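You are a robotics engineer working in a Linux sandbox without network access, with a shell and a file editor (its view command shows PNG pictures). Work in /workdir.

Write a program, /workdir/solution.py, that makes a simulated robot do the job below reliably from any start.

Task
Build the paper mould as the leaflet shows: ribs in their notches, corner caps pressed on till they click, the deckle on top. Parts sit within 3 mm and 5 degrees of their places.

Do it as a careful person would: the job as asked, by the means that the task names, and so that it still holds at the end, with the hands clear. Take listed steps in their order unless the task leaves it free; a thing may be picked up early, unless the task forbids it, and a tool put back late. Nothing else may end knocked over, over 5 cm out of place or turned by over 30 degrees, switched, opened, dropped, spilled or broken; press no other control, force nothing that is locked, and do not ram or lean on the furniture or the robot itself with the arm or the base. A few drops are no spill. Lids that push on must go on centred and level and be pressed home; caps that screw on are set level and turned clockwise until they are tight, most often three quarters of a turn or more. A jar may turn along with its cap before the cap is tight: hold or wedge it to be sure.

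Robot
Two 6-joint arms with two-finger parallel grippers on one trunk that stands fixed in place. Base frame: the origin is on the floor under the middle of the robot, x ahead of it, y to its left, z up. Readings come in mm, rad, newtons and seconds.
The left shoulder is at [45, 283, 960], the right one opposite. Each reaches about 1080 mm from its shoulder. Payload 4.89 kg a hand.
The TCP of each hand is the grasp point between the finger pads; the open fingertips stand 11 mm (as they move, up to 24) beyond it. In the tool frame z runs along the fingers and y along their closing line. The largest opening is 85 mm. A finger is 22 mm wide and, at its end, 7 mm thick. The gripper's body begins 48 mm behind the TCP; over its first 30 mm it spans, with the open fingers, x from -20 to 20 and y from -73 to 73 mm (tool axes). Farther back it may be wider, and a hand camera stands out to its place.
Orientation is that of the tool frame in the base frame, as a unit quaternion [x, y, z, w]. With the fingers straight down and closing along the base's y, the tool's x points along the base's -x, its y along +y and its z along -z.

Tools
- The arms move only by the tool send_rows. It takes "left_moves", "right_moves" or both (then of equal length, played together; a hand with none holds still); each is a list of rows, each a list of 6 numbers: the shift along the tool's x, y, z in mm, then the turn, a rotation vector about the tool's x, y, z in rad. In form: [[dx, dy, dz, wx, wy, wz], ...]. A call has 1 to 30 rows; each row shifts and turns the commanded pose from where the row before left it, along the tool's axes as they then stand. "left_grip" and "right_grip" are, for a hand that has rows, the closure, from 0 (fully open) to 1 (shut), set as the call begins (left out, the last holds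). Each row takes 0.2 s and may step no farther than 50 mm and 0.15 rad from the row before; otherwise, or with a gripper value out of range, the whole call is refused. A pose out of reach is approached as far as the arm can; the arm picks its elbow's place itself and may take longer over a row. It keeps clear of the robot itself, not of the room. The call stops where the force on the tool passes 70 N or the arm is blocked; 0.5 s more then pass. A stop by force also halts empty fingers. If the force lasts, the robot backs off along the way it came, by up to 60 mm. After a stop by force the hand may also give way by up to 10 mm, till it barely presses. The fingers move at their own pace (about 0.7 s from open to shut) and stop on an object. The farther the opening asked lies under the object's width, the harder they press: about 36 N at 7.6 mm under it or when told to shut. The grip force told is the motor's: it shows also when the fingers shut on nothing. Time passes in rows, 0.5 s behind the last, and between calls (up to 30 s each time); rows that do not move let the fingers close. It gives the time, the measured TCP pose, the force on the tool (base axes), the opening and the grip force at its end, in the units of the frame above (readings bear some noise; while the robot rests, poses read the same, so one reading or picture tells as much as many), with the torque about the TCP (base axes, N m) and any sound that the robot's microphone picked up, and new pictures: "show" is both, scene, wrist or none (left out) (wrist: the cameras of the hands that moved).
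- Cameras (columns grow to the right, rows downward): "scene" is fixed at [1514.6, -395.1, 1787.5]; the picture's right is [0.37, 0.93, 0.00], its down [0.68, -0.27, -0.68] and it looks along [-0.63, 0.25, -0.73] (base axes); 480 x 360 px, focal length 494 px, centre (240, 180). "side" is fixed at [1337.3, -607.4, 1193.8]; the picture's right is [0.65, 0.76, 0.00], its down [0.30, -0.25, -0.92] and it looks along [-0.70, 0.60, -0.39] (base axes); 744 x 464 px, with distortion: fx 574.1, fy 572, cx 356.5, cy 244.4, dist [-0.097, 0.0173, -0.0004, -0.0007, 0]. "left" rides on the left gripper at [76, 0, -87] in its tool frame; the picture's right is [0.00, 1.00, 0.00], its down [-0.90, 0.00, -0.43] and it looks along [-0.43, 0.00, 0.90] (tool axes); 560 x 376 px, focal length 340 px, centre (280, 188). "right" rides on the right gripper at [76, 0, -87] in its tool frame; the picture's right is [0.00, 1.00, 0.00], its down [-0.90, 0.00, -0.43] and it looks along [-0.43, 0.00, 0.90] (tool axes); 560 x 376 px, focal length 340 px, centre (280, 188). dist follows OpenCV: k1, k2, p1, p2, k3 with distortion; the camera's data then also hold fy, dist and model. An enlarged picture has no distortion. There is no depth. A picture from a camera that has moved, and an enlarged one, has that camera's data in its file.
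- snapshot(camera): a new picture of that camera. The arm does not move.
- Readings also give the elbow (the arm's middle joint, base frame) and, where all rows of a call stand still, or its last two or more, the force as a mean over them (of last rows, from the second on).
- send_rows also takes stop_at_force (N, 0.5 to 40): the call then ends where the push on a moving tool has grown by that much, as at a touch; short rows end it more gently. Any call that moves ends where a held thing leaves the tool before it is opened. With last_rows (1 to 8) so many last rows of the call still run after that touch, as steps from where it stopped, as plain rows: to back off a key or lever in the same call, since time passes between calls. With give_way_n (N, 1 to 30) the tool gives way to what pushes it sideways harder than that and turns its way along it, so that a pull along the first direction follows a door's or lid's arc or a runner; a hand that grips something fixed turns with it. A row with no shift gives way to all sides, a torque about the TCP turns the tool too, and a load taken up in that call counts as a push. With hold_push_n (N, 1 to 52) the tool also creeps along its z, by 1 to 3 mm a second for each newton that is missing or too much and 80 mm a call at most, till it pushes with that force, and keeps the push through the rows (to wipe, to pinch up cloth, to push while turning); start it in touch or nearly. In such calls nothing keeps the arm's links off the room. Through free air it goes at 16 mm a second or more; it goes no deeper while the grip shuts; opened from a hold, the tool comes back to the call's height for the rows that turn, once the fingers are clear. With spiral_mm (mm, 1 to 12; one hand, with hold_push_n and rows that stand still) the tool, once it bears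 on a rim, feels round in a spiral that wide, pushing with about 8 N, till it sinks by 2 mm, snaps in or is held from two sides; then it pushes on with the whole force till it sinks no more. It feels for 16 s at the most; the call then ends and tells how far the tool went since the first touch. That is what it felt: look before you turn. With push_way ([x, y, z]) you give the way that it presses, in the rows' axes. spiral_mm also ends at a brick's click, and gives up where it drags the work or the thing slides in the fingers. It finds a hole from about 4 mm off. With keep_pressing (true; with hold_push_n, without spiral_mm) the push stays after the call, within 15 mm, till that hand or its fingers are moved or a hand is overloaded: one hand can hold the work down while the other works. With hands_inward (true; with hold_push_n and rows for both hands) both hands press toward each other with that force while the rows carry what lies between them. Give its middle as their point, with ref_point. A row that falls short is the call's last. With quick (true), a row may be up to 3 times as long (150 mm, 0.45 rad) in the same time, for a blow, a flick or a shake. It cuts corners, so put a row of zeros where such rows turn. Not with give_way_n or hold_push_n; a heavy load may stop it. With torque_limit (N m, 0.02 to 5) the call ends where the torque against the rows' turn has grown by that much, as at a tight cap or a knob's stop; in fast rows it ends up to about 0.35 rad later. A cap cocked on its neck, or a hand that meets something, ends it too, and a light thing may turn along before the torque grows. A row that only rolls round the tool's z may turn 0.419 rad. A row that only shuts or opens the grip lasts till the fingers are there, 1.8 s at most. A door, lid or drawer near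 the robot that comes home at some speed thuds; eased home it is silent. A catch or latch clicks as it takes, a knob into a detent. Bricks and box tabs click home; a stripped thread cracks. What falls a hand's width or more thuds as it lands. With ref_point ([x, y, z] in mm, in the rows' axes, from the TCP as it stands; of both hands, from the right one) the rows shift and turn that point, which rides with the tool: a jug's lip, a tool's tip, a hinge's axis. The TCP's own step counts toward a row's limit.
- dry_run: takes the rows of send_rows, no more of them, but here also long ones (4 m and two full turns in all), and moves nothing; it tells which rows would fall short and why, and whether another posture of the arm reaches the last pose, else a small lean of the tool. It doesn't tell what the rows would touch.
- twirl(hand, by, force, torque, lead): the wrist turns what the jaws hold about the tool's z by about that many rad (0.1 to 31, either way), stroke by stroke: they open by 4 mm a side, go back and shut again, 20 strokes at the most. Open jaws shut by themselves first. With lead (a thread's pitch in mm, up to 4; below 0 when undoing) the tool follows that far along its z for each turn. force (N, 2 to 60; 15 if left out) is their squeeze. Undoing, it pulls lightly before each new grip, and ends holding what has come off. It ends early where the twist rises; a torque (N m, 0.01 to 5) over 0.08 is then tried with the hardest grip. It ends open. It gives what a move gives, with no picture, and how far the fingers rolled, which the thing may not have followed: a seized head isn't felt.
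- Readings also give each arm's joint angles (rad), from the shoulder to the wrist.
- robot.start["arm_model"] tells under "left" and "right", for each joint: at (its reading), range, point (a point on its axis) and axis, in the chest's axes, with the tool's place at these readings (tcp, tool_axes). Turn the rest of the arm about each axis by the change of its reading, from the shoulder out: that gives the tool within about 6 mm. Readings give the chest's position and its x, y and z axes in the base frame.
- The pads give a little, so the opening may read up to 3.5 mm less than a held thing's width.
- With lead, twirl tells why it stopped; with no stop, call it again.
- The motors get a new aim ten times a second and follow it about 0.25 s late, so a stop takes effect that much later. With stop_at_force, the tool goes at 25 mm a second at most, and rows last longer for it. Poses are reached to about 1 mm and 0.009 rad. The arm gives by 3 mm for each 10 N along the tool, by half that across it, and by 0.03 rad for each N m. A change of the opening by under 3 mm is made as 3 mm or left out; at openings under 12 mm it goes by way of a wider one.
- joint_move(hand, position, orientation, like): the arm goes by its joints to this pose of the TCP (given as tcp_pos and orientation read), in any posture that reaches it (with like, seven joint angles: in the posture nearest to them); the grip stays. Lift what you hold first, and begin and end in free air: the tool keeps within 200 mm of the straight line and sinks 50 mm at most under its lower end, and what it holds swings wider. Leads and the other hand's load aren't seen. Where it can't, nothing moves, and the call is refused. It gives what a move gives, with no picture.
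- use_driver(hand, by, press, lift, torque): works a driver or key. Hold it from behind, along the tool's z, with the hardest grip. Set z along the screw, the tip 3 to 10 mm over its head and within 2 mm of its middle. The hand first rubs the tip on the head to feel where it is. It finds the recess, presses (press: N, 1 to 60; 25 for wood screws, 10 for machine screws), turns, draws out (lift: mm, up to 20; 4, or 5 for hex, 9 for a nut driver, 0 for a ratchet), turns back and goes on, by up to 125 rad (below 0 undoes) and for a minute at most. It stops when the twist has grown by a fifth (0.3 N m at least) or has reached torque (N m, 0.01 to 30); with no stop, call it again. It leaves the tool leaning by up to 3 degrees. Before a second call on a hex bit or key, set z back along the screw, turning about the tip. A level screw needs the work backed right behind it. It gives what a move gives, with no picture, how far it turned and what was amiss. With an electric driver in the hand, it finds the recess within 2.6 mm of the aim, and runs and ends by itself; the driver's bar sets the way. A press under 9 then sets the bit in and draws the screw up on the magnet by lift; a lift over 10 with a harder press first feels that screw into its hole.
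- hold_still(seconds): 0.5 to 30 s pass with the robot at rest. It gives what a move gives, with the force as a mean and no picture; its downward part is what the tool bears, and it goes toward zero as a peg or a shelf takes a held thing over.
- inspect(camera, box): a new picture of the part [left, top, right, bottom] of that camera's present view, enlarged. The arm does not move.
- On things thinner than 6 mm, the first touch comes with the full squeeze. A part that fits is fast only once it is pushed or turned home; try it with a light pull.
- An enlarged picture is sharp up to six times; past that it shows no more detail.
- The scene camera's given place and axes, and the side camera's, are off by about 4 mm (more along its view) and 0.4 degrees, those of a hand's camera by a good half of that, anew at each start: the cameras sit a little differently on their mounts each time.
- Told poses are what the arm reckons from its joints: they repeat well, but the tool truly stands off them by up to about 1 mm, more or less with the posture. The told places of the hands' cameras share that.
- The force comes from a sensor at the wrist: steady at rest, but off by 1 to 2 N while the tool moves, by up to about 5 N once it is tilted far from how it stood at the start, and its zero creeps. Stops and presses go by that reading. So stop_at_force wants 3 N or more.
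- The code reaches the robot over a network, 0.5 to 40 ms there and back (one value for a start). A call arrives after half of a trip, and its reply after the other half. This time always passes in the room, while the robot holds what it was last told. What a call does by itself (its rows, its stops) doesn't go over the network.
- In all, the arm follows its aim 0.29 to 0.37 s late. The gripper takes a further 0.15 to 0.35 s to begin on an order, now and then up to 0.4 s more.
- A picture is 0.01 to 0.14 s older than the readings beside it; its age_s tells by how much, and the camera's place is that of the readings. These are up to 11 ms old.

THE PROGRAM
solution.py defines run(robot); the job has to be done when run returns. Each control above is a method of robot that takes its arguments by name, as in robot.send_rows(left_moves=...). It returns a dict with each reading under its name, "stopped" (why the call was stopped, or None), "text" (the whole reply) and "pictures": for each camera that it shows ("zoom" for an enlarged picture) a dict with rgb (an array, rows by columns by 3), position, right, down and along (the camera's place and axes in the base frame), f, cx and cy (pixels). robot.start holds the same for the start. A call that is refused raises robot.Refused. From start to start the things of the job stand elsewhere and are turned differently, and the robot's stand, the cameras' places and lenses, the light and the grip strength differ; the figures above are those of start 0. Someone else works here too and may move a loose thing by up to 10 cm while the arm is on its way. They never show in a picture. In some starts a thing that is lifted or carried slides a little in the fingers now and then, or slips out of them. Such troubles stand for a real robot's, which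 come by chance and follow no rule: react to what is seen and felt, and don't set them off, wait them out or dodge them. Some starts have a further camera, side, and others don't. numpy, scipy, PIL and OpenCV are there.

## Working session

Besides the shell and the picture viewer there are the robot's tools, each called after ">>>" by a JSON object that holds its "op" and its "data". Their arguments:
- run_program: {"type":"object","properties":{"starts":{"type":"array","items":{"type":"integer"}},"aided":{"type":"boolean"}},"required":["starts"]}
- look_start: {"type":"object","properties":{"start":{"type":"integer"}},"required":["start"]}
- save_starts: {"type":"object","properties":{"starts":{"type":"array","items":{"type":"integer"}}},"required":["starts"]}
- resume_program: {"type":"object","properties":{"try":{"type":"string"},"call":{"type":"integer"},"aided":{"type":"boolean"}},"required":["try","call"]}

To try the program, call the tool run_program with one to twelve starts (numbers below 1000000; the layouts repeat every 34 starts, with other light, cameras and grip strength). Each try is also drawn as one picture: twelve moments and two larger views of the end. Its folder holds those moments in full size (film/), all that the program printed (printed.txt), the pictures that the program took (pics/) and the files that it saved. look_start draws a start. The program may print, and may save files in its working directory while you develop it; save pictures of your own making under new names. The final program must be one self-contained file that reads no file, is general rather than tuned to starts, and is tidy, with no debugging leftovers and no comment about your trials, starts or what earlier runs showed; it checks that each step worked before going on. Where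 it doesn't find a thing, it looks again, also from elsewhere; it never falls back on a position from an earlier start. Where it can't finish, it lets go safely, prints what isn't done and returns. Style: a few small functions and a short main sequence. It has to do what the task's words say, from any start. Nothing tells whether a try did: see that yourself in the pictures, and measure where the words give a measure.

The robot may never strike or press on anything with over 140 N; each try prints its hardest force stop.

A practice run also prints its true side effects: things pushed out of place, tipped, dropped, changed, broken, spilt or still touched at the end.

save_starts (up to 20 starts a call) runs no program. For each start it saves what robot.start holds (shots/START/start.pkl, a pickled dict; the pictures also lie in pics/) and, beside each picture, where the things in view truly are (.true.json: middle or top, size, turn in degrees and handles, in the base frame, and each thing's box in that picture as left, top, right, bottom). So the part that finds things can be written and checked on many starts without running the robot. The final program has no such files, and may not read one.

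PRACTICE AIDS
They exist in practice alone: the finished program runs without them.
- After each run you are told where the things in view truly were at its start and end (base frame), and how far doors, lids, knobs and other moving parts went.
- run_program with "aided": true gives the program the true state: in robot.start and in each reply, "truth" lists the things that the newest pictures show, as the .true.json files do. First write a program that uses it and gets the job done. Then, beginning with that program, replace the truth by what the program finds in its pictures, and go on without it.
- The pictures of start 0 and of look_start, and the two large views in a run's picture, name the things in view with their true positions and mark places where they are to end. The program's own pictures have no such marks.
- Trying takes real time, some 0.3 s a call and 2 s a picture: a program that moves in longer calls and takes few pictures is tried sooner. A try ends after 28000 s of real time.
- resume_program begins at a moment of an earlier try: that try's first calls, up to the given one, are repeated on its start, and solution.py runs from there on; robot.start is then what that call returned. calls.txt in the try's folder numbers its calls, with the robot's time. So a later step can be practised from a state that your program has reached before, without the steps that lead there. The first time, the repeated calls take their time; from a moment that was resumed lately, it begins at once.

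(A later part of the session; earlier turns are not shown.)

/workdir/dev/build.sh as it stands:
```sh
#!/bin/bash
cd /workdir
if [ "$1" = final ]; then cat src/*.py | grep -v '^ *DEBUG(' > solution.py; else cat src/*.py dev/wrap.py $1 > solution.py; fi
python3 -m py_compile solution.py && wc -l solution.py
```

View /workdir/tmp/a.png

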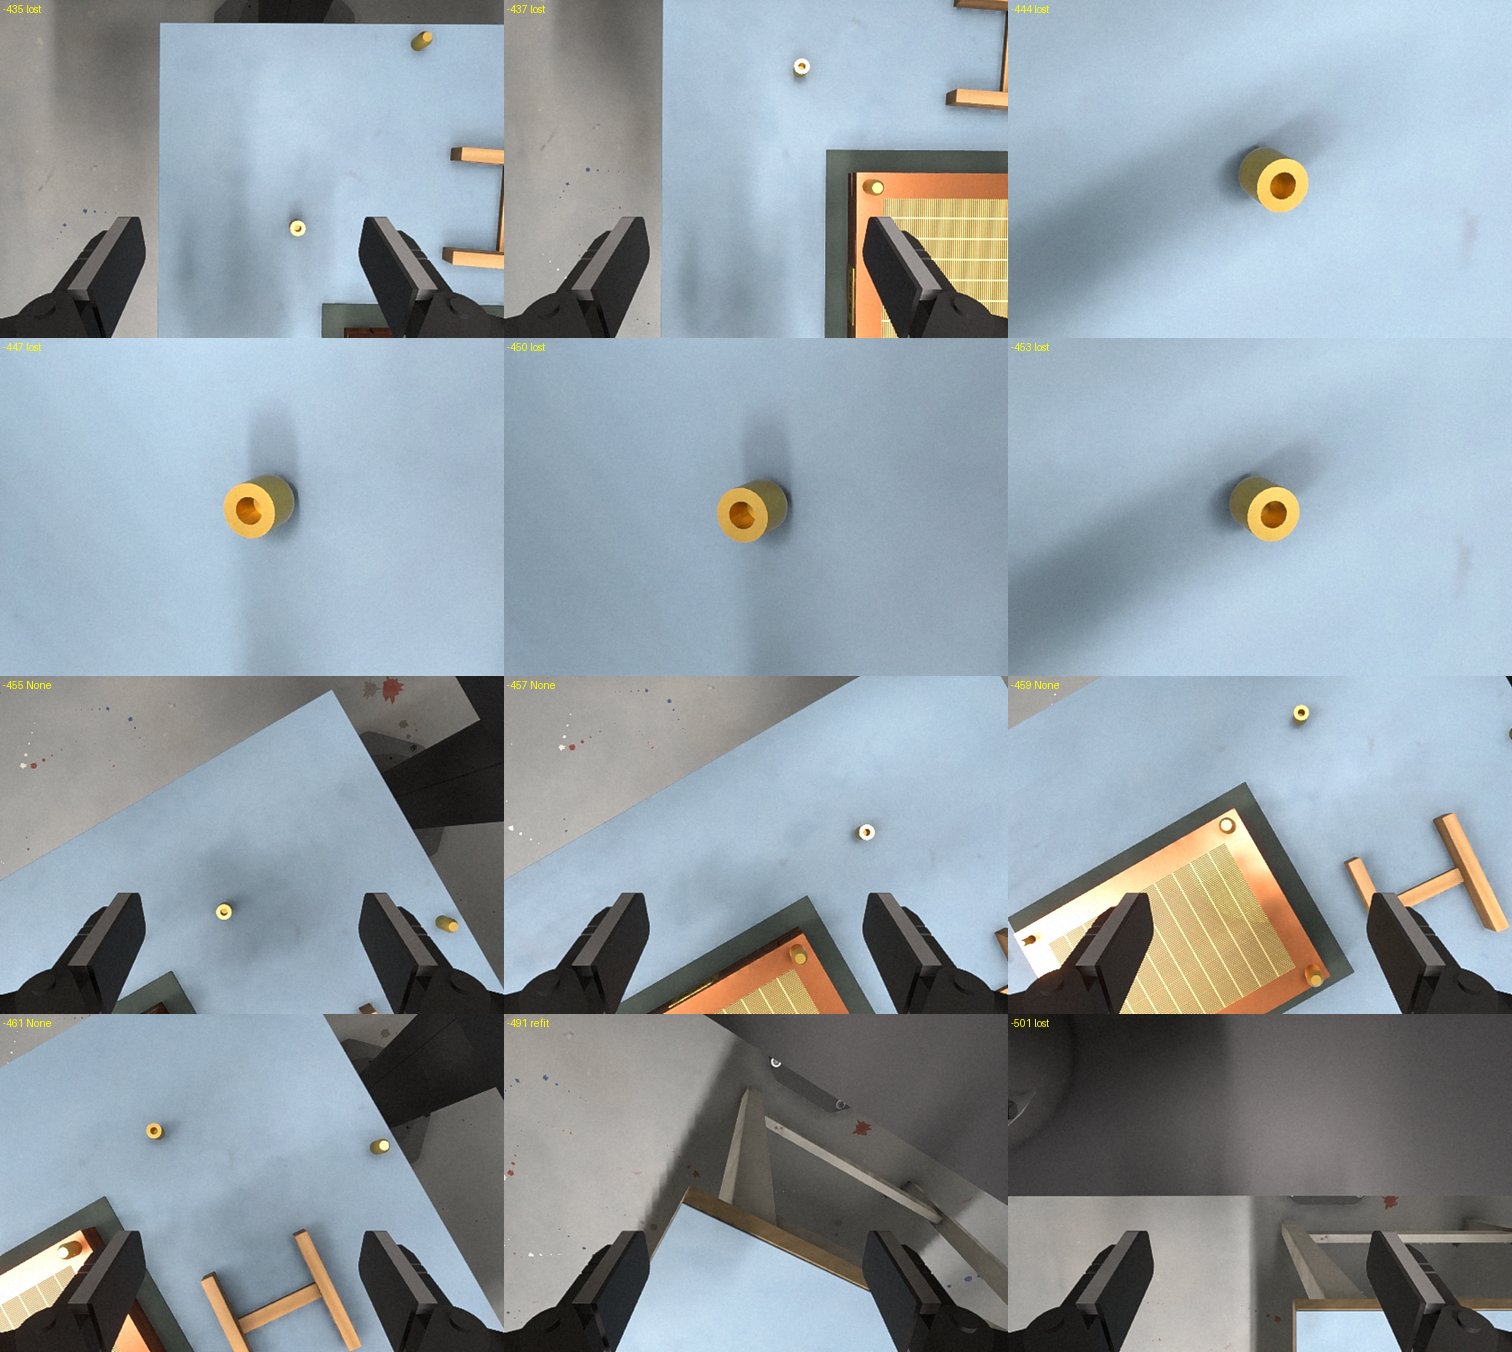

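```bash
cd /workdir; cat src/a_geom.py src/b_fit.py
```

```text
"""Builds the paper mould: two side rails, two end rails, four ribs, screen, four caps, deckle.

All parts are found with the hand cameras. Before a part is set down, it and its seat are measured
in the same pictures, so that the errors of arm and camera cancel. Units: mm, rad, N.
"""
import copy
import itertools
from functools import lru_cache, partial

import cv2
import numpy as np
from scipy.spatial.transform import Rotation

UP = np.array([0.0, 0.0, 1.0])


class Trouble(Exception):
    """A step did not work out."""


# ---------------------------------------------------------------- poses (4 x 4 matrices)

def shifted(x=0.0, y=0.0, z=0.0):
    pose = np.eye(4)
    pose[:3, 3] = x, y, z
    return pose


def turned(x=0.0, y=0.0, z=0.0):
    pose = np.eye(4)
    pose[:3, :3] = Rotation.from_rotvec([x, y, z]).as_matrix()
    return pose


def stepped(step):
    """The pose of a shift and a rotation vector."""
    return shifted(*step[:3]) @ turned(*step[3:])


def step_between(a, b):
    """The shift and rotation vector, in a's axes, that lead from a to b."""
    d = np.linalg.inv(a) @ b
    return np.r_[d[:3, 3], Rotation.from_matrix(d[:3, :3]).as_rotvec()]


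def lying(x, y, z, yaw):
    return shifted(x, y, z) @ turned(z=yaw)


def raised(pose, height):
    return shifted(z=height) @ pose


def yaw_of(pose):
    return np.arctan2(pose[1, 0], pose[0, 0])


def levelled(pose):
    return lying(*pose[:3, 3], yaw_of(pose))


def apply(pose, points):
    """The points as moved by the pose, or by each of several poses."""
    moved = np.asarray(points, float) @ np.swapaxes(pose[..., :3, :3], -1, -2)
    return moved + (pose[:3, 3] if pose.ndim == 2 else pose[:, None, :3, 3])


def unit(v):
    return v / np.maximum(np.linalg.norm(v, axis=-1, keepdims=True), 1e-9)


FINGERS_DOWN = turned(y=np.pi)


# ---------------------------------------------------------------- shapes of the parts

def box(x0, x1, y0, y1, z0, z1):
    return np.array([[x0, y0, z0], [x1, y1, z1]], float)


def box_distance(points, boxes):
    """Distance of each point to the nearest box, negative inside."""
    out = np.maximum(boxes[:, 0] - points[..., None, :], points[..., None, :] - boxes[:, 1])
    return (np.linalg.norm(np.maximum(out, 0), axis=-1) + np.minimum(out.max(-1), 0)).min(-1)


class Shape:
    """A solid made of boxes and upright posts (x, y, radius, foot, top), with rims (x, y, z, radius).

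    Its origin is under its middle and its length lies along x.
    """

    def __init__(self, boxes=(), posts=(), rims=()):
        self.posts = list(posts)
        self.boxes = np.array(boxes, float).reshape(-1, 2, 3)
        cores = [box(x - r, x + r, y - r, y + r, z0, z1) for x, y, r, z0, z1 in posts]
        self.solid = np.array(list(boxes) + cores)
        self.half, self.frame = np.abs(self.solid[:, :, :2]).max((0, 1)), np.eye(4)
        edges = [self._box_edges(b) for b in self.boxes] + [self._rim_edges(*rim) for rim in rims]
        self.edges = np.vstack(edges)
        self.rank = (np.arange(len(self.edges)) * 0.618034) % 1

    def _box_edges(self, b):
        """Points and directions, a millimetre apart, where this box gives the solid an edge."""
        found = []
        for axis, i, j in itertools.product(range(3), (0, 1), (0, 1)):
            u, v = (axis + 1) % 3, (axis + 2) % 3
            along = np.arange(b[0, axis] + 1, b[1, axis] - 0.9)
            edge = np.zeros((len(along), 6))
            edge[:, axis], edge[:, u], edge[:, v], edge[:, 3 + axis] = along, b[i, u], b[j, v], 1
            around = [s * np.eye(3)[u] + t * np.eye(3)[v] for s in (-0.1, 0.1) for t in (-0.1, 0.1)]
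            filled = sum(box_distance(edge[:, :3] + d, self.boxes) <= 0 for d in around)
            found.append(edge[filled == 1])
        return np.vstack(found)

    @staticmethod
    def _rim_edges(x, y, z, radius):
        a = np.linspace(0, 2 * np.pi, int(12 * radius), endpoint=False)
        c, s = np.cos(a), np.sin(a)
        return np.c_[x + radius * c, y + radius * s, z + 0 * a, -s, c, 0 * a]

    def _placed(self, edges):
        return np.c_[apply(self.frame, edges[:, :3]), edges[:, 3:] @ self.frame[:3, :3].T]

    @lru_cache(maxsize=None)
    def rolled(self, quarters):
        """The shape as it lies after so many quarter turns about x; its frame leads from this one to it."""
        turn, shape = turned(x=quarters * np.pi / 2), copy.copy(self)
        if quarters:
            corners = apply(turn, (self.boxes if len(self.boxes) else self.solid).reshape(-1, 3))
            shape.frame = shifted(0, -(corners.min(0) + corners.max(0))[1] / 2, -corners.min(0)[2]) @ turn
            shape.boxes, shape.solid = (np.sort(apply(shape.frame, b), axis=1) for b in (self.boxes, self.solid))
            shape.edges = shape._placed(self.edges)
        return shape

    def outline(self, eye, density):
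        """That share of the edge points, with the flanks and near feet of the posts as seen from the eye."""
        found, eye = [np.zeros((0, 6))], apply(np.linalg.inv(self.frame), eye)
        for x, y, radius, z0, z1 in self.posts:
            to_eye = eye[:2] - (x, y)
            off = np.linalg.norm(to_eye)
            if off > 4 * radius:
                foot = self._rim_edges(x, y, z0, radius)[::int(np.ceil(1.5 / density))]
                found.append(foot[(foot[:, :2] - (x, y)) @ to_eye > 0.3 * radius * off])
                z = np.arange(z0 + 1, z1 - 0.5, 0.7 / min(density, 1))
                for side in (-1, 1):
                    a = np.arctan2(to_eye[1], to_eye[0]) + side * np.arccos(radius / off)
                    flank = np.tile([x + radius * np.cos(a), y + radius * np.sin(a), 0, 0, 0, 1], (len(z), 1))
                    flank[:, 2] = z
                    found.append(flank)
        return np.vstack([self.edges[self.rank < density], self._placed(np.vstack(found))])


PIN_X, PIN_Y = 94.0, 69.0
CORNERS = [(sx * PIN_X, sy * PIN_Y) for sx in (-1, 1) for sy in (-1, 1)]
NOTCHES = (-51.0, -17.0, 17.0, 51.0)
NOTCH_FLOOR, FRAME_HEIGHT, PIN_TOP, SCREEN_THICKNESS = 8.0, 22.0, 34.0, 2.5
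MAT_THICKNESS, REST_HEIGHT, CAP_HEIGHT = 2.0, 16.0, 15.5


def side_rail_shape():
    """Its notches open towards +y."""
    cuts = [-82.5] + [x + d for x in NOTCHES for d in (-4.4, 4.4)] + [82.5]
    teeth = [box(a, b, -1, 11, NOTCH_FLOOR, 22) for a, b in zip(cuts[::2], cuts[1::2])]
    body = [box(-82.5, 82.5, -11, -1, 0, 22), box(-82.5, 82.5, -1, 11, 0, NOTCH_FLOOR),
            box(-105, -82.5, -11, 11, 0, 11), box(82.5, 105, -11, 11, 0, 11)]
    return Shape(body + teeth, posts=[(x, 0, 3, 11, 31) for x in (-PIN_X, PIN_X)],
                 rims=[(x, 0, PIN_TOP, 1.8) for x in (-PIN_X, PIN_X)])


SHAPES = {
    "mat": Shape([box(-125, 125, -100, 100, MAT_THICKNESS - 0.7, MAT_THICKNESS)]),
    "screen": Shape([box(-105, 105, -80, 80, 0, SCREEN_THICKNESS)],
                    rims=[(x, y, SCREEN_THICKNESS, 3.5) for x, y in CORNERS]),
    "deckle": Shape([box(-105, 105, -80, -58, 0, 13), box(-105, 105, 58, 80, 0, 13),
                     box(-105, -83, -58, 58, 0, 13), box(83, 105, -58, 58, 0, 13)],
                    rims=[(x, y, 13, 7.5) for x, y in CORNERS]),
    "side rail": side_rail_shape(),
    "end rail": Shape([box(-80, 80, -11, 11, 11, 22), box(-57.5, 57.5, -11, 11, 0, 11)],
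                      rims=[(x, 0, z, 3.5) for x in (-PIN_Y, PIN_Y) for z in (11, 22)]),
    "rib": Shape([box(-68.5, 68.5, -4, 4, 0, 14)]),
    "cap": Shape(posts=[(0, 0, 6.5, 0, 11)], rims=[(0, 0, CAP_HEIGHT, 4.0)]),
    "pin": Shape(posts=[(0, 0, 3, -1, 6.5)], rims=[(0, 0, PIN_TOP - FRAME_HEIGHT - SCREEN_THICKNESS, 1.8)]),
}
SECTIONS = {"side rail": (22, 22), "end rail": (22, 22), "rib": (8, 14), "cap": (13, 11), "deckle": (22, 13)}


class Thing:
    """Something of a known kind at a pose; roll counts the quarter turns by which it has fallen over."""

    def __init__(self, kind, pose, roll=0):
        self.kind, self.pose, self.roll = kind, pose, roll

    def at(self, pose):
        return Thing(self.kind, pose, self.roll)

    @property
    def shape(self):
        return SHAPES[self.kind].rolled(self.roll)

    @property
    def width(self):
        return SECTIONS[self.kind][self.roll % 2]

    @property
    def height(self):
        return SECTIONS[self.kind][1 - self.roll % 2]

    @property
    def leans(self):
        return np.abs(self.pose[2, :2]) @ self.shape.half > 3

    @property
    def settled(self):
        """Its pose, made level unless it leans."""
        return self.pose if self.leans else levelled(self.pose)

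    @property
    def place(self):
        return self.pose[:3, 3]

    @property
    def radius(self):
        return np.linalg.norm(self.shape.half)

    @property
    def outline(self):
        """Points along its edges."""
        return apply(self.pose, self.shape.edges[self.shape.rank < max(0.1, 12 / len(self.shape.rank)), :3])

    def distance(self, points):
        return box_distance(apply(np.linalg.inv(self.pose), points), self.shape.solid)

    def plan_distance(self, points):
        """Distance as seen from above."""
        return box_distance(apply(np.linalg.inv(levelled(self.pose)), points)[..., :2], self.shape.solid[:, :, :2])

    def top_at(self, points):
        """The height of its top over each of the points, or 0 where it is not there."""
        local, solid = apply(np.linalg.inv(levelled(self.pose)), points)[..., None, :2], self.shape.solid
        over = ((local >= solid[:, 0, :2]) & (local <= solid[:, 1, :2])).all(-1)
        return (over * (self.place[2] + solid[:, 1, 2])).max(-1)


def fingertip_reach(gap):
    """How far the fingertips stand beyond the TCP at this opening."""
    return np.interp(gap, [0, 22, 34, 50, 68, 85], [24, 24, 23, 20.6, 16.7, 11])


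def finger_boxes(gap):
    """Pads, finger backs and knuckles in the tool's frame."""
    tip, y = fingertip_reach(gap), gap / 2
    one = np.array([box(-11, 11, y, y + 8, tip - 38, tip), box(-8, 8, y, y + 15, tip - 44, tip - 5),
                    box(-15, 15, y, y + 29, -60, tip - 40)])
    other = one.copy()
    other[:, :, 1] = -one[:, ::-1, 1]
    return np.vstack([one, other])


# ---------------------------------------------------------------- fitting shapes to pictures

def camera_pose(picture):
    pose = shifted(*picture["position"])
    axes = np.column_stack([picture[k] for k in ("right", "down", "along")])
    pose[:3, :3] = Rotation.from_matrix(axes).as_matrix()
    return pose


class View:
    """A picture from a hand's camera, with the tool's pose and opening at that time."""

    def __init__(self, picture, arm):
        self.arm, self.tool, self.gap = arm, arm.pose, arm.gap
        self.f, self.centre = picture["f"], np.array([picture["cx"], picture["cy"]]) - 0.5
        self.rgb = cv2.GaussianBlur(np.asarray(picture["rgb"], np.float32), (0, 0), 0.8)
        self.size = np.array(self.rgb.shape[1::-1])

    @property
    def camera(self):
        return self.tool @ self.arm.mount

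    def project(self, points):
        local = apply(np.linalg.inv(self.camera), points)
        return self.centre + self.f * local[..., :2] / np.maximum(local[..., 2:], 1.0)

    def inside(self, pixels, margin=0.0):
        return np.all((pixels >= margin) & (pixels <= self.size - 1 - margin), axis=-1)

    def hides(self, pose, boxes, points):
        """Which points lie behind these boxes."""
        back = np.linalg.inv(pose)
        eye, ends = apply(back, self.camera[:3, 3]), apply(back, points)
        rays = (ends - eye) * (1 - 0.3 / np.linalg.norm(ends - eye, axis=1, keepdims=True)) + 1e-9
        a, b = (boxes[:, 0] - eye) / rays[:, None], (boxes[:, 1] - eye) / rays[:, None]
        near, far = np.minimum(a, b).max(2), np.maximum(a, b).min(2)
        return ((near < far) & (near < 1) & (far > 0)).any(1)

    def behind_fingers(self, points, margin=1.0):
        return self.hides(self.tool, finger_boxes(self.gap) + [[-margin], [margin]], points)

    def shows(self, points, things):
        """Which points are in the picture, hidden neither by the fingers nor by these things."""
        shown = self.inside(self.project(points), 4) & ~self.behind_fingers(points)
        for thing in things:
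            if shown.any() and np.linalg.norm(points - thing.place, axis=1).min() < thing.radius + 70:
                shown[shown] = ~self.hides(thing.pose, thing.shape.solid + [[-0.9], [0.9]], points[shown])
        return shown

    def colours(self, pixels):
        maps = np.float32(pixels).reshape(len(pixels), -1, 2)
        return cv2.remap(self.rgb, maps[..., 0], maps[..., 1], cv2.INTER_LINEAR, borderMode=cv2.BORDER_REPLICATE)


class Edges:
    """The edge points of a thing that one view shows, and the picture's contrast across them."""

    def __init__(self, thing, view, others=()):
        self.thing, self.view = thing, view
        eye = apply(np.linalg.inv(thing.pose), view.camera[:3, 3])
        edges = thing.shape.outline(eye, view.f / np.linalg.norm(eye) / 4)
        edges = edges[view.shows(apply(thing.pose, edges[:, :3]), [other for other in others if other is not thing])]
        hidden = view.hides(thing.pose, thing.shape.boxes, apply(thing.pose, edges[:, :3]))
        self.points, self.ways = edges[~hidden, :3], edges[~hidden, 3:]

    def measure(self, reach, pivot=None):
        """Samples the contrast up to reach (mm) either side, and how the edges move with the poses."""
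        view, pivot = self.view, self.thing.pose if pivot is None else pivot
        to_camera = np.linalg.inv(view.camera) @ self.thing.pose
        local = apply(to_camera, self.points)
        planes = np.cross(local, self.ways @ to_camera[:3, :3].T)
        planes /= np.linalg.norm(planes[:, :2], axis=1, keepdims=True)
        normals, push = planes[:, :2], planes * view.f / local[:, 2:]
        self.by_mount = -np.c_[push, np.cross(local, push)]
        to_pivot = np.linalg.inv(pivot) @ view.camera
        push = push @ to_pivot[:3, :3].T
        self.by_pose = np.c_[push, np.cross(apply(to_pivot, local), push)]
        self.scale = view.f / np.median(local[:, 2])
        self.reach = max(2.5, reach * self.scale)
        self.offsets = np.arange(-int(self.reach) - 2, int(self.reach) + 3.0)
        line = view.project(apply(self.thing.pose, self.points))[:, None] + self.offsets[:, None] * normals[:, None]
        along = normals[:, None, ::-1] * [1.3, -1.3]
        colour = sum(view.colours(line + k * along) for k in (-1, 0, 1)) / 3
        slope = np.gradient(colour, axis=1)
        grey = slope.mean(2, keepdims=True)
        change = np.sqrt(grey[..., 0] ** 2 + 1.5 * ((slope - grey) ** 2).sum(2))
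        self.contrast = change / (40 + colour.mean((1, 2))[:, None])

    def nearest(self):
        """For each point, the offset (px) of the likeliest edge in the picture and its weight."""
        c = self.contrast
        left, mid, right = c[:, :-2], c[:, 1:-1], c[:, 2:]
        worth = ((mid >= left) & (mid > right)) * mid * np.exp(-1.5 * (self.offsets[1:-1] / self.reach) ** 2)
        at = np.arange(len(c)), worth.argmax(1)
        fraction = (right[at] - left[at]) / np.maximum(4 * mid[at] - 2 * left[at] - 2 * right[at], 1e-6)
        weight = (worth[at] > 0) * mid[at] ** 2 / (mid[at] ** 2 + 0.03 ** 2)
        return self.offsets[1:-1][at[1]] + np.clip(fraction, -1, 1), weight

    def equations(self):
        offset, weight = self.nearest()
        weight = weight / (1 + (offset / max(0.7, 0.4 * self.reach)) ** 2) ** 2
        return offset, weight * min(0.3, 45 / len(weight))

    def score(self, steps, blur):
        """How much contrast the edges would meet after each of these steps of the pose."""
        c = cv2.dilate(np.float32(self.contrast ** 2 / (self.contrast ** 2 + 0.05 ** 2)),
                       np.ones((1, 2 * int(blur * self.scale) + 1), np.uint8))
        at = np.rint(np.float32(steps) @ np.float32(self.by_pose.T) - self.offsets[0]).astype(np.int32)
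        return c[np.arange(len(c)), np.clip(at, 0, len(self.offsets) - 1)].sum(1)


def edges_in(things, views, others):
    found = [Edges(thing, view, others) for thing in things for view in views]
    return [e for e in found if len(e.points) >= 6]


def support(edges):
    """The share of the edge points that have an edge in the picture just where they should."""
    shares = []
    for e in edges:
        e.measure(0.5)
        offset, weight = e.nearest()
        shares.append((weight > 0.2) & (np.abs(offset) < max(0.9, 0.35 * e.scale)))
    return float(np.concatenate(shares).mean()) if shares else 0.0


def move_together(things, pivot, step):
    """Moves the things as one body, by a step in the pivot's axes; gives the moved pivot."""
    moved = pivot @ stepped(step)
    for thing in things:
        thing.pose = moved @ np.linalg.inv(pivot) @ thing.pose
    return moved


def search(things, views, others, reach, axes=(0, 1, 5), pivot=None):
    """Moves the things as one, by up to reach along or about these axes, to where they fit best."""
    edges, pivot = edges_in(things, views, others), things[0].pose if pivot is None else pivot
    if not edges:
        return
    steps = np.zeros((13 ** len(axes), 6))
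    steps[:, axes] = list(itertools.product(np.linspace(-reach, reach, 13), repeat=len(axes)))
    worth = 1 - 0.02 * (steps ** 2).sum(1) / reach ** 2
    steps[:, 3:] /= max(things[0].radius, 40)
    for e in edges:
        e.measure(2 * reach, pivot)
    worth *= sum(e.score(steps, reach / 10) for e in edges)
    move_together(things, pivot, steps[worth.argmax()])


def fit(things, views, others, spread, reaches=(1.5, 1.0, 0.6, 0.4), pivot=None):
    """Refines the pose of things that move as one, known to within spread; gives the support."""
    edges, pivot = edges_in(things, views, others), things[0].pose if pivot is None else pivot
    prior, start = np.diag(1 / np.square(spread)), pivot
    for reach in reaches if edges else ():
        lhs, rhs = prior.copy(), -prior @ step_between(start, pivot)
        for e in edges:
            e.measure(reach, pivot)
            offset, weight = e.equations()
            lhs += e.by_pose.T * weight @ e.by_pose
            rhs += e.by_pose.T * weight @ offset
        pivot = move_together(things, pivot, np.linalg.solve(lhs, rhs))
    return support(edges)
```

```bash
cd /workdir; cat src/c_arm.py; cat dev/wrap.py dev/p8.py dev/fallen.py
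```

```text
# ---------------------------------------------------------------- the arms

UPPER_ARM, FOREARM, WRIST_OFFSET, WRIST_LINK, HAND_LENGTH = 425.0, 392.0, 134.0, 100.0, 242.0
ROLL_LIMIT, SHOULDER_SWEEP, TRUNK_RADIUS = 2.95, 235.0, 95.0
HAND_BALLS = [[0, 0, -190, 48], [0, 0, -130, 45], [0, 45, -60, 26], [0, -45, -60, 26], [76, 0, -92, 26]]
TRAVEL_HEIGHT, LOAD_HEIGHT = 80.0, 46.0


def glide(a, b, pace, long_way=False, count=1):
    """Poses from a to b, at most pace mm apart; the tool tilts and turns about the upright evenly on the way."""
    change = b @ np.linalg.inv(a)
    axis = np.cross(UP, change[:3, 2])
    tilt = unit(axis) * np.arctan2(np.linalg.norm(axis), change[2, 2])
    turn = yaw_of(turned(*-tilt) @ change)
    tilt = tilt @ turned(z=turn)[:3, :3]
    turn -= long_way * np.copysign(2 * np.pi, turn)
    way = b[:3, 3] - a[:3, 3]
    count = max(count, int(np.ceil(np.linalg.norm(way) / pace)),
                int(np.ceil((abs(turn) + np.linalg.norm(tilt)) / min(0.14, max(pace, 12) / 200))))
    t = np.arange(1, count + 1)[:, None] / count
    poses = np.tile(np.eye(4), (count, 1, 1))
    poses[:, :3, :3] = (Rotation.from_rotvec(t * turn * UP) * Rotation.from_rotvec(t * tilt)
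                        * Rotation.from_matrix(a[:3, :3])).as_matrix()
    poses[:, :3, 3] = a[:3, 3] + t * way
    return list(poses)


def distance_between(balls, others):
    """For each moment, how far two arms given as balls stay apart."""
    apart = np.linalg.norm(balls[:, :, None, :3] - others[:, None, :, :3], axis=3)
    return (apart - balls[:, :, None, 3] - others[:, None, :, 3]).min((1, 2))


class Arm:
    """One arm: its readings, the pose it was last told (aim), its camera and its reach."""

    def __init__(self, bench, side):
        self.bench, self.side, self.sign = bench, side, 1 if side == "left" else -1
        start = bench.robot.start
        model = start["arm_model"][side]
        self.base = np.add(model["point"][0], start["chest position"])
        self.read(start)
        self.aim = self.pose
        tool = self.pose.copy()
        tool[:3, :3] = Rotation.from_matrix(np.transpose(model["tool_axes"])).as_matrix()
        self.told_mount = np.linalg.inv(tool) @ camera_pose(start["pictures"][side])
        self.mount = self.told_mount
        self.held = self.grip = self.origin = self.table_blue = None
        self.home, self.parked = shifted(330, self.sign * 500, bench.table + 370) @ FINGERS_DOWN, False

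    @property
    def load(self):
        """The pose of the held part."""
        return self.pose @ np.linalg.inv(self.grip)

    def read(self, reply):
        self.pose = shifted(*reply[self.side + "_tcp_pos"])
        self.pose[:3, :3] = Rotation.from_quat(reply[self.side + "_orientation"]).as_matrix()
        self.gap = reply[self.side + "_finger_gap"]
        self.force = np.array(reply[self.side + "_wrist_force"])

    def view(self, around=None, zoom=3.0):
        """Takes a picture, or an enlarged one around a point."""
        robot = self.bench.robot
        if around is None:
            picture = robot.snapshot(camera=self.side)["pictures"][self.side]
        else:
            whole = View(robot.start["pictures"][self.side], self)
            half = np.rint(whole.size / zoom / 2)
            middle = np.rint(np.clip(whole.project(around), half, whole.size - half))
            frame = [int(v) for v in np.r_[middle - half, middle + half]]
            picture = robot.inspect(camera=self.side, box=frame)["pictures"]["zoom"]
        self.pose = self.pose.copy()
        self.pose[:3, :3] = (camera_pose(picture) @ np.linalg.inv(self.told_mount))[:3, :3]
        return View(picture, self)

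    def posture(self, poses, gap=85.0):
        """For each pose: spare reach, the last joint's angle, and the arm as balls (x, y, z, radius)."""
        poses = np.asarray(poses)
        ahead, back = poses[:, :3, 2], -poses[:, :3, 0]
        wrist = poses[:, :3, 3] - HAND_LENGTH * ahead - self.base
        inward = -self.sign * WRIST_OFFSET
        heading = (np.arctan2(wrist[:, 1], wrist[:, 0])
                   - np.arcsin(np.clip(inward / np.hypot(wrist[:, 0], wrist[:, 1]), -1, 1)))
        out = np.c_[np.cos(heading), np.sin(heading), 0 * heading]
        across = np.cross(UP, out)
        link = unit(np.cross(ahead, across))
        roll = np.arctan2((np.cross(link, back) * ahead).sum(1), (link * back).sum(1))
        end = wrist - WRIST_LINK * link - inward * across
        forward, span = (end * out).sum(1), np.linalg.norm(end, axis=1)
        lift = np.arctan2(end[:, 2], forward) + np.arccos(np.clip(
            (UPPER_ARM ** 2 + span ** 2 - FOREARM ** 2) / (2 * UPPER_ARM * span), -1, 1))
        elbow = UPPER_ARM * (np.cos(lift)[:, None] * out + np.sin(lift)[:, None] * UP)
        joints = [(elbow + (end - elbow) * t, 50) for t in (0.2, 0.4, 0.6, 0.8)]
        joints += [(end, 62), (end + inward * across, 58), (wrist, 55)]
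        balls = [np.c_[self.base + centre, np.full(len(poses), radius)] for centre, radius in joints]
        hand = HAND_BALLS + [[0, side * min(gap / 2 + 6, 45), -5, 18] for side in (-1, 1)]
        balls += [np.c_[poses[:, :3] @ np.r_[ball[:3], 1], np.full(len(poses), ball[3])] for ball in hand]
        spare = np.minimum(UPPER_ARM + FOREARM - span, np.minimum(span - 150, forward - 60))
        return spare, roll, np.stack(balls, 1)

    def can_take(self, poses, spare=10.0, gap=85.0):
        """Which of these poses are in reach, clear of the table, the leaflet, the trunk and the other shoulder."""
        left, roll, balls = self.posture(poses, gap)
        low = (balls[:, :-2, 2] - balls[:, :-2, 3]).min(1) < self.bench.table + 12
        room = (self.bench.leaflet_gap(balls[..., :3]) - balls[..., 3]).min(1)
        if self.held:
            room = np.minimum(room, self.bench.leaflet_gap(self.load_points(poses)).min(1))
        shoulder, trunk = ((np.linalg.norm(balls[..., :2] - axis, axis=2) - balls[..., 3]).min(1)
                           for axis in (self.base[:2] * [1, -1], 0))
        clear = ~low & (room > 6) & (shoulder > SHOULDER_SWEEP) & (trunk > TRUNK_RADIUS)
        return (left > spare) & (np.abs(roll) < ROLL_LIMIT) & clear

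    def load_points(self, poses):
        """The held part's outline with the tool at each of these poses."""
        return apply(np.asarray(poses), self.held.at(np.linalg.inv(self.grip)).outline)

    def leg(self, a, b, pace, long_way=False):
        """The poses from a to b, or None if the arm cannot pass through them."""
        if np.allclose(a, b) and not long_way:
            return []
        poses = glide(a, b, pace, long_way)
        smooth = np.abs(np.diff(self.posture([a] + poses)[1])).max() < 1
        return poses if smooth and self.can_take(poses, 3).all() else None

    def stops_over(self, pose):
        """The pose lifted over the top of all parts, and further stops that are higher or nearer the shoulder."""
        sunk = LOAD_HEIGHT - self.load_points([pose])[..., 2].min() if self.held else -np.inf
        top = raised(pose, max(0, self.bench.table + max(TRAVEL_HEIGHT - pose[2, 3], sunk)))
        inward = unit((self.base - top[:3, 3]) * [1, 1, 0])
        stops = [shifted(*tuck * inward + rise * UP) @ top for rise in (0, 80, 250) for tuck in (0, 120, 260, -120)]
        return top, [stop for stop in stops if self.leg(top, stop, 45.0) is not None]

    def route(self, goal, pace):
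        """Poses that lead up, across and down to the goal, by the shortest way that the arm can take."""
        (first, outs), (last, ins) = self.stops_over(self.aim), self.stops_over(goal)
        ways = [([first, a, b, last], long_way) for a in outs for b in ins for long_way in (False, True)]
        ways.sort(key=lambda way: np.linalg.norm(np.diff(way[0], axis=0)[:, :3, 3], axis=1).sum() + 150 * way[1])
        for (_, a, b, _), long_way in ways:
            across = self.leg(a, b, pace, long_way)
            if across is not None:
                ends = [glide(p, q, pace) if not np.allclose(p, q) else []
                        for p, q in ((self.aim, first), (first, a), (b, last), (last, goal))]
                return ends[0] + ends[1] + across + ends[2] + ends[3]
        return None

    def rows(self, poses):
        steps = [step_between(a, b) for a, b in zip([self.aim] + poses, poses)]
        return [[float(v) for v in step] for step in steps]

    def follow(self, poses, **options):
        """Plays the poses; gives the reason if a call was stopped."""
        for i in range(0, len(poses), 30):
            stopped = self.bench.send({self: poses[i:i + 30]}, **options)
            if stopped:
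                return stopped
        return None

    def travel(self, goal, pace=45.0, together=False):
        """Goes to the goal over the top of all parts, once the other arm is out of the way."""
        for other in self.bench.arms:
            if other is not self and not other.parked and not together:
                other.park()
        poses = self.route(goal, pace)
        if poses is None and goal is not self.home:
            self.park()
            poses = self.route(goal, pace)
        self.parked = False
        stopped = "it finds no way" if poses is None else self.follow(poses)
        if stopped:
            raise Trouble(f"the {self.side} arm did not get to {goal[:3, 3].round()}: {stopped}")

    def catch_up(self):
        """In free air, takes over the way that the tool has crept under a push."""
        self.aim = self.pose

    def slide(self, goal, pace=20.0, **options):
        return self.follow(glide(self.aim, goal, pace), **options)

    def rise(self, height, pace=20.0, **options):
        return self.slide(raised(self.aim, height), pace, **options)

    def set_gap(self, gap):
        self.bench.send({self: [self.aim]}, **{self.side + "_grip": float(np.clip(1 - gap / 85, 0, 1))})

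    def park(self):
        self.travel(self.home, together=True)
        self.parked = True

    def outlook(self, point, distance, towards=UP):
        """The best pose from which the camera sees the point from about this way, and its cost."""
        looks = []
        for lean, way, roll in itertools.product((0, 0.2, 0.44, 0.7), range(8), range(12)):
            if lean or not way:
                camera = turned(*(lean * np.array([np.cos(way * np.pi / 4), np.sin(way * np.pi / 4), 0])))
                looks.append(camera @ turned(z=roll * np.pi / 6) @ FINGERS_DOWN @ shifted(z=-distance))
        looks = shifted(*point) @ turned(*np.cross(UP, towards)) @ np.array(looks)
        poses = looks @ np.linalg.inv(self.mount)
        change = Rotation.from_matrix(self.aim[:3, :3].T @ poses[:, :3, :3]).magnitude()
        cost = np.arccos(np.clip(-looks[:, :3, 2] @ towards, -1, 1)) + 0.08 * change + 0.4 * (1 + poses[:, 2, 2])
        cost[~self.can_take(poses, 15) | (poses[:, 2, 3] < self.bench.table + 85)] = np.inf
        return poses[cost.argmin()], cost.min()


# ======== dev wrapper
import pickle, traceback, time
np.set_printoptions(precision=2, suppress=True, linewidth=220)
_D = {"bench": None, "n": 0, "rec": None, "dump": []}
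def _fmt(a):
    if isinstance(a, Thing): return f"<{a.kind}{"~"*a.roll} {a.place.round(1)} {np.degrees(yaw_of(a.pose)):.1f}>"
    if isinstance(a, View): return f"v{a.id}"
    if isinstance(a, np.ndarray) and a.shape == (4, 4): return f"P{a[:3,3].round(1)}{Rotation.from_matrix(a[:3,:3]).as_euler('xyz',degrees=True).round(1)}"
    if isinstance(a, np.ndarray) and a.shape == (6,): return f"[{a[0]:.2f} {a[1]:.2f} {a[2]:.2f}|{a[3]*1e3:.0f} {a[4]*1e3:.0f} {a[5]*1e3:.1f}]"
    if isinstance(a, (list, tuple)): return "(" + " ".join(_fmt(x) for x in a) + ")"
    if isinstance(a, (float, np.floating)): return f"{a:.2f}"
    return str(a).replace("\n", " ")
_vinit = View.__init__
def _vi(self, picture, arm):
    _vinit(self, picture, arm)
    self.id = len(_D["rec"].log) - 1 if _D["rec"] else -1
View.__init__ = _vi
def DEBUG(tag, *args):
    if tag == "bench": _D["bench"] = args[0]; return
    b = _D["bench"]
    if tag == "trials": args = (args[0], " ".join(f"{t[0]:.2f}/{t[1]:.2f}" for t in args[1]))
    if tag == "built": args = args[1:]
    views = [v for a in args for v in (a if isinstance(a, list) else [a]) if isinstance(v, View)]
    if views and b:
        _D["dump"].append((tag, [(v.id, v.arm.side, v.tool, v.gap, v.arm.mount) for v in views], [(t.kind, t.pose, t.roll) for t in b.parts]))
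    print(f"#{len(_D['rec'].log) - 1}", tag, *[_fmt(a) for a in args], file=_D["out"], flush=True)
class Recorder:
    def __init__(s, robot):
        s._r = robot; s.start = robot.start; s.Refused = robot.Refused; s.log = []; s.keep('start', {}, robot.start)
    def keep(s, n, kw, r):
        r = dict(r)
        r['pictures'] = {k: {**p, 'rgb': cv2.imencode('.png', np.asarray(p['rgb']))[1]} for k, p in (r.get('pictures') or {}).items()}
        s.log.append((n, kw, r))
    def __getattr__(s, name):
        f = getattr(s._r, name)
        def call(**kw):
            r = f(**kw); s.keep(name, kw, r)
            if r.get("stopped") and "stop_at_force" not in kw: DEBUG("STOPPED", r["stopped"])
            for line in r["text"].split("\n"):
                if "sound" in line or "heard" in line: DEBUG("SOUND", line)
            return r
        return call
_run = run
def run(robot):
    _D["rec"] = Recorder(robot); _D["out"] = open("log.txt", "w"); t0 = time.time()
    try:
        _run(_D["rec"])
    except Exception:
        DEBUG("CRASH", traceback.format_exc()); print(traceback.format_exc()[-400:])
    DEBUG("end", _D["rec"].log[-1][2].get("t"), time.time() - t0, time.process_time())
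    pickle.dump((_D["rec"].log, _D["dump"]), open("rec.pkl", "wb"))


# probe: drops caps on the table and on the loose screen, then recovers them
def build(bench, steps):
    dice = np.random.default_rng(int(abs(bench.robot.start["left_tcp_pos"][0]) * 10))
    for n in range(4):
        try:
            cap = [p for p in bench.loose if p.kind == "cap" and p.place[2] < bench.table + 5][0]
            screen = bench.loose_screen
            for _ in range(300):
                if n % 2: spot = levelled(screen.pose) @ shifted(dice.uniform(-85, 85), dice.uniform(-60, 60), 25)
                else: spot = shifted(*cap.place + [dice.uniform(-20, 20), dice.uniform(-10, 30), 22])
                spot = lying(*spot[:3, 3], dice.uniform(-3.2, 3.2)) @ turned(y=dice.choice([-1.0, 1.0]) * (n < 3)) @ turned(z=dice.choice([0, np.pi]))
                hold = shifted(z=26.5) @ FINGERS_DOWN
                ways = [(arm, k) for arm in bench.arms for k in range(12) if arm.can_take([spot @ hold, raised(spot @ hold, 60)], 20).all()
                        and np.isfinite(grip_costs(bench, arm, cap, cap.pose, (turned(z=k * np.pi / 6) @ hold)[None]))[0]]
                if ways: break
            arm, k = ways[0]
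            pick(bench, arm, cap, turned(z=k * np.pi / 6) @ hold)
            arm.travel(spot @ hold, 30.0)
            arm.grip = hold
            DEBUG("DROP", n, spot)
            let_go(arm)
            bench.loose.remove(cap)
            count = len(bench.loose)
            bench.find_lost_part("cap", cap.place + [15, -20, 0])
            if len(bench.loose) > count:
                stand_up(bench, bench.loose[-1])
                if bench.loose[-1].place[2] > bench.table + 5: set_aside(bench, bench.loose[-1])
                DEBUG("RESULT", bench.loose[-1])
                bench.loose.insert(len(bench.loose), bench.loose.pop())
        except Trouble as trouble:
            DEBUG("TROUBLE", trouble)
            free_hands(bench)
"""rebuilds the near views after a setback from a recorded run"""
from rv import *
import re, itertools
def P(*a):
    print(*[f"{x:.2f}" if isinstance(x,float) else (f"{x[:3,3].round(1)}{S.Rotation.from_matrix(x[:3,:3]).as_euler('xyz',degrees=True).round(1)}" if isinstance(x,np.ndarray) else (re.sub(r'np\.float\d+\(([-\d]+\.?\d?\d?)[\de-]*\)|(\d\.\d\d)\d+',r'\1\2',str(x)))) for x in a])
def views_of(log,dump,ids):
    out=[]
    for i in ids:
        side=log[i][1]['camera']; j=max(k for k in range(i) if log[k][0]=='send_rows'); r=log[j][2]
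        st=log[0][2]; m=st['arm_model'][side]; tool=S.shifted(*st[side+'_tcp_pos']); tool[:3,:3]=S.Rotation.from_matrix(np.transpose(m['tool_axes'])).as_matrix()
        told=np.linalg.inv(tool)@S.camera_pose(st['pictures'][side])
        st6=np.array(re.findall(r'\[([^\]\[]*\|[^\]]*)\]',CAL)[side=='right'].replace('|',' ').split(),float)*[1,1,1,.001,.001,.001]
        mount=([told@S.stepped(st6)]+[v[4] for t,vs,th in dump for v in vs if v[1]==side])[-1]
        a=A(); a.side=side; a.mount=mount; a.gap=r[side+'_finger_gap']; a.pose=S.shifted(*r[side+'_tcp_pos']); p=pic(log,i)
        a.pose[:3,:3]=(S.camera_pose(p)@np.linalg.inv(told))[:3,:3]
        px=np.vstack([pic(log,k)['rgb'].reshape(-1,3)[::7] for k in range(1,20) if log[k][0]=='snapshot' and log[k][1]['camera']==side]).astype(float)
        a.table_blue=np.median(px[S.warmth(px/150)<np.percentile(S.warmth(px/150),12)],0)
        v=S.View(p,a); v.id=i; out.append(v)
    return out
def cases(run):
    log,dump=rec(run); L=open(glob.glob(f'/workdir/runs/{run}*/log.txt')[0]).read().split('\n')
    global CAL; CAL=[l for l in L if ' calibration ' in l][0]
    for n,l in enumerate(L):
        if ' TROUBLE ' in l and ('left the tool' in l or 'lost' in l or 'does not go' in l):
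            g=[m for m in L[:n] if ' gripped ' in m][-1]; kind=re.search(r'<([a-z ]+) \[',g)[1]
            fr=([m for m in L[n:] if re.match(r'#\d+ (frame|loose) ',m)]+[None])[0]
            if fr is None: return
            i0=int(re.match(r'#(\d+)',fr)[1])
            pb=[m for m in L[n:] if 'put back' in m][0]; ip=int(re.match(r'#(\d+)',pb)[1])
            if ' loose ' in fr: i0=ip
            ids=[i for i in range(i0+1,i0+30) if log[i][0]=='snapshot'][:4]
            ds=[d for d in dump if max(v[0] for v in d[1])<=i0][-1]
            things=[S.Thing(*t) for t in ds[2]]
            near=np.array(re.search(r'P\[([^\]]*)\]',pb)[1].split(),float)
            if ' loose ' in fr: things.remove(min([t for t in things if t.kind==kind],key=lambda t:np.linalg.norm(t.place-near)))
            table=np.median([t.place[2] for t in things if t.kind in('cap','deckle','rib')])
            mat=S.Thing('mat',S.shifted(*np.array(re.search(r'calibration \S+ P\[([^\]]*)\]','\n'.join(L))[1].split(),float)))
            yield kind,near,views_of(log,dump,ids),things+[mat],mat.place[2]
if __name__=='__main__':
    S.DEBUG=P; ims=[]
    import time
    for run in sys.argv[1:]:
        for kind,near,views,things,table in itertools.islice(cases(run),3):
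            if kind not in S.LIES: continue
            print('==',run,kind,near,[v.id for v in views]); t0=time.time()
            s,bar=S.find_fallen(kind,near,views,things,table)
            P('->',s,bar and bar.roll,bar and bar.pose,time.time()-t0)
            v=S.best_views(bar,views,1)[0] if bar else views[0]
            ims.append(draw(v,[bar] if bar else [],things))
    mont(ims,cols=3,scale=0.9)
```

```bash
cd /workdir; dev/build.sh
```

```text
1991 solution.py
```

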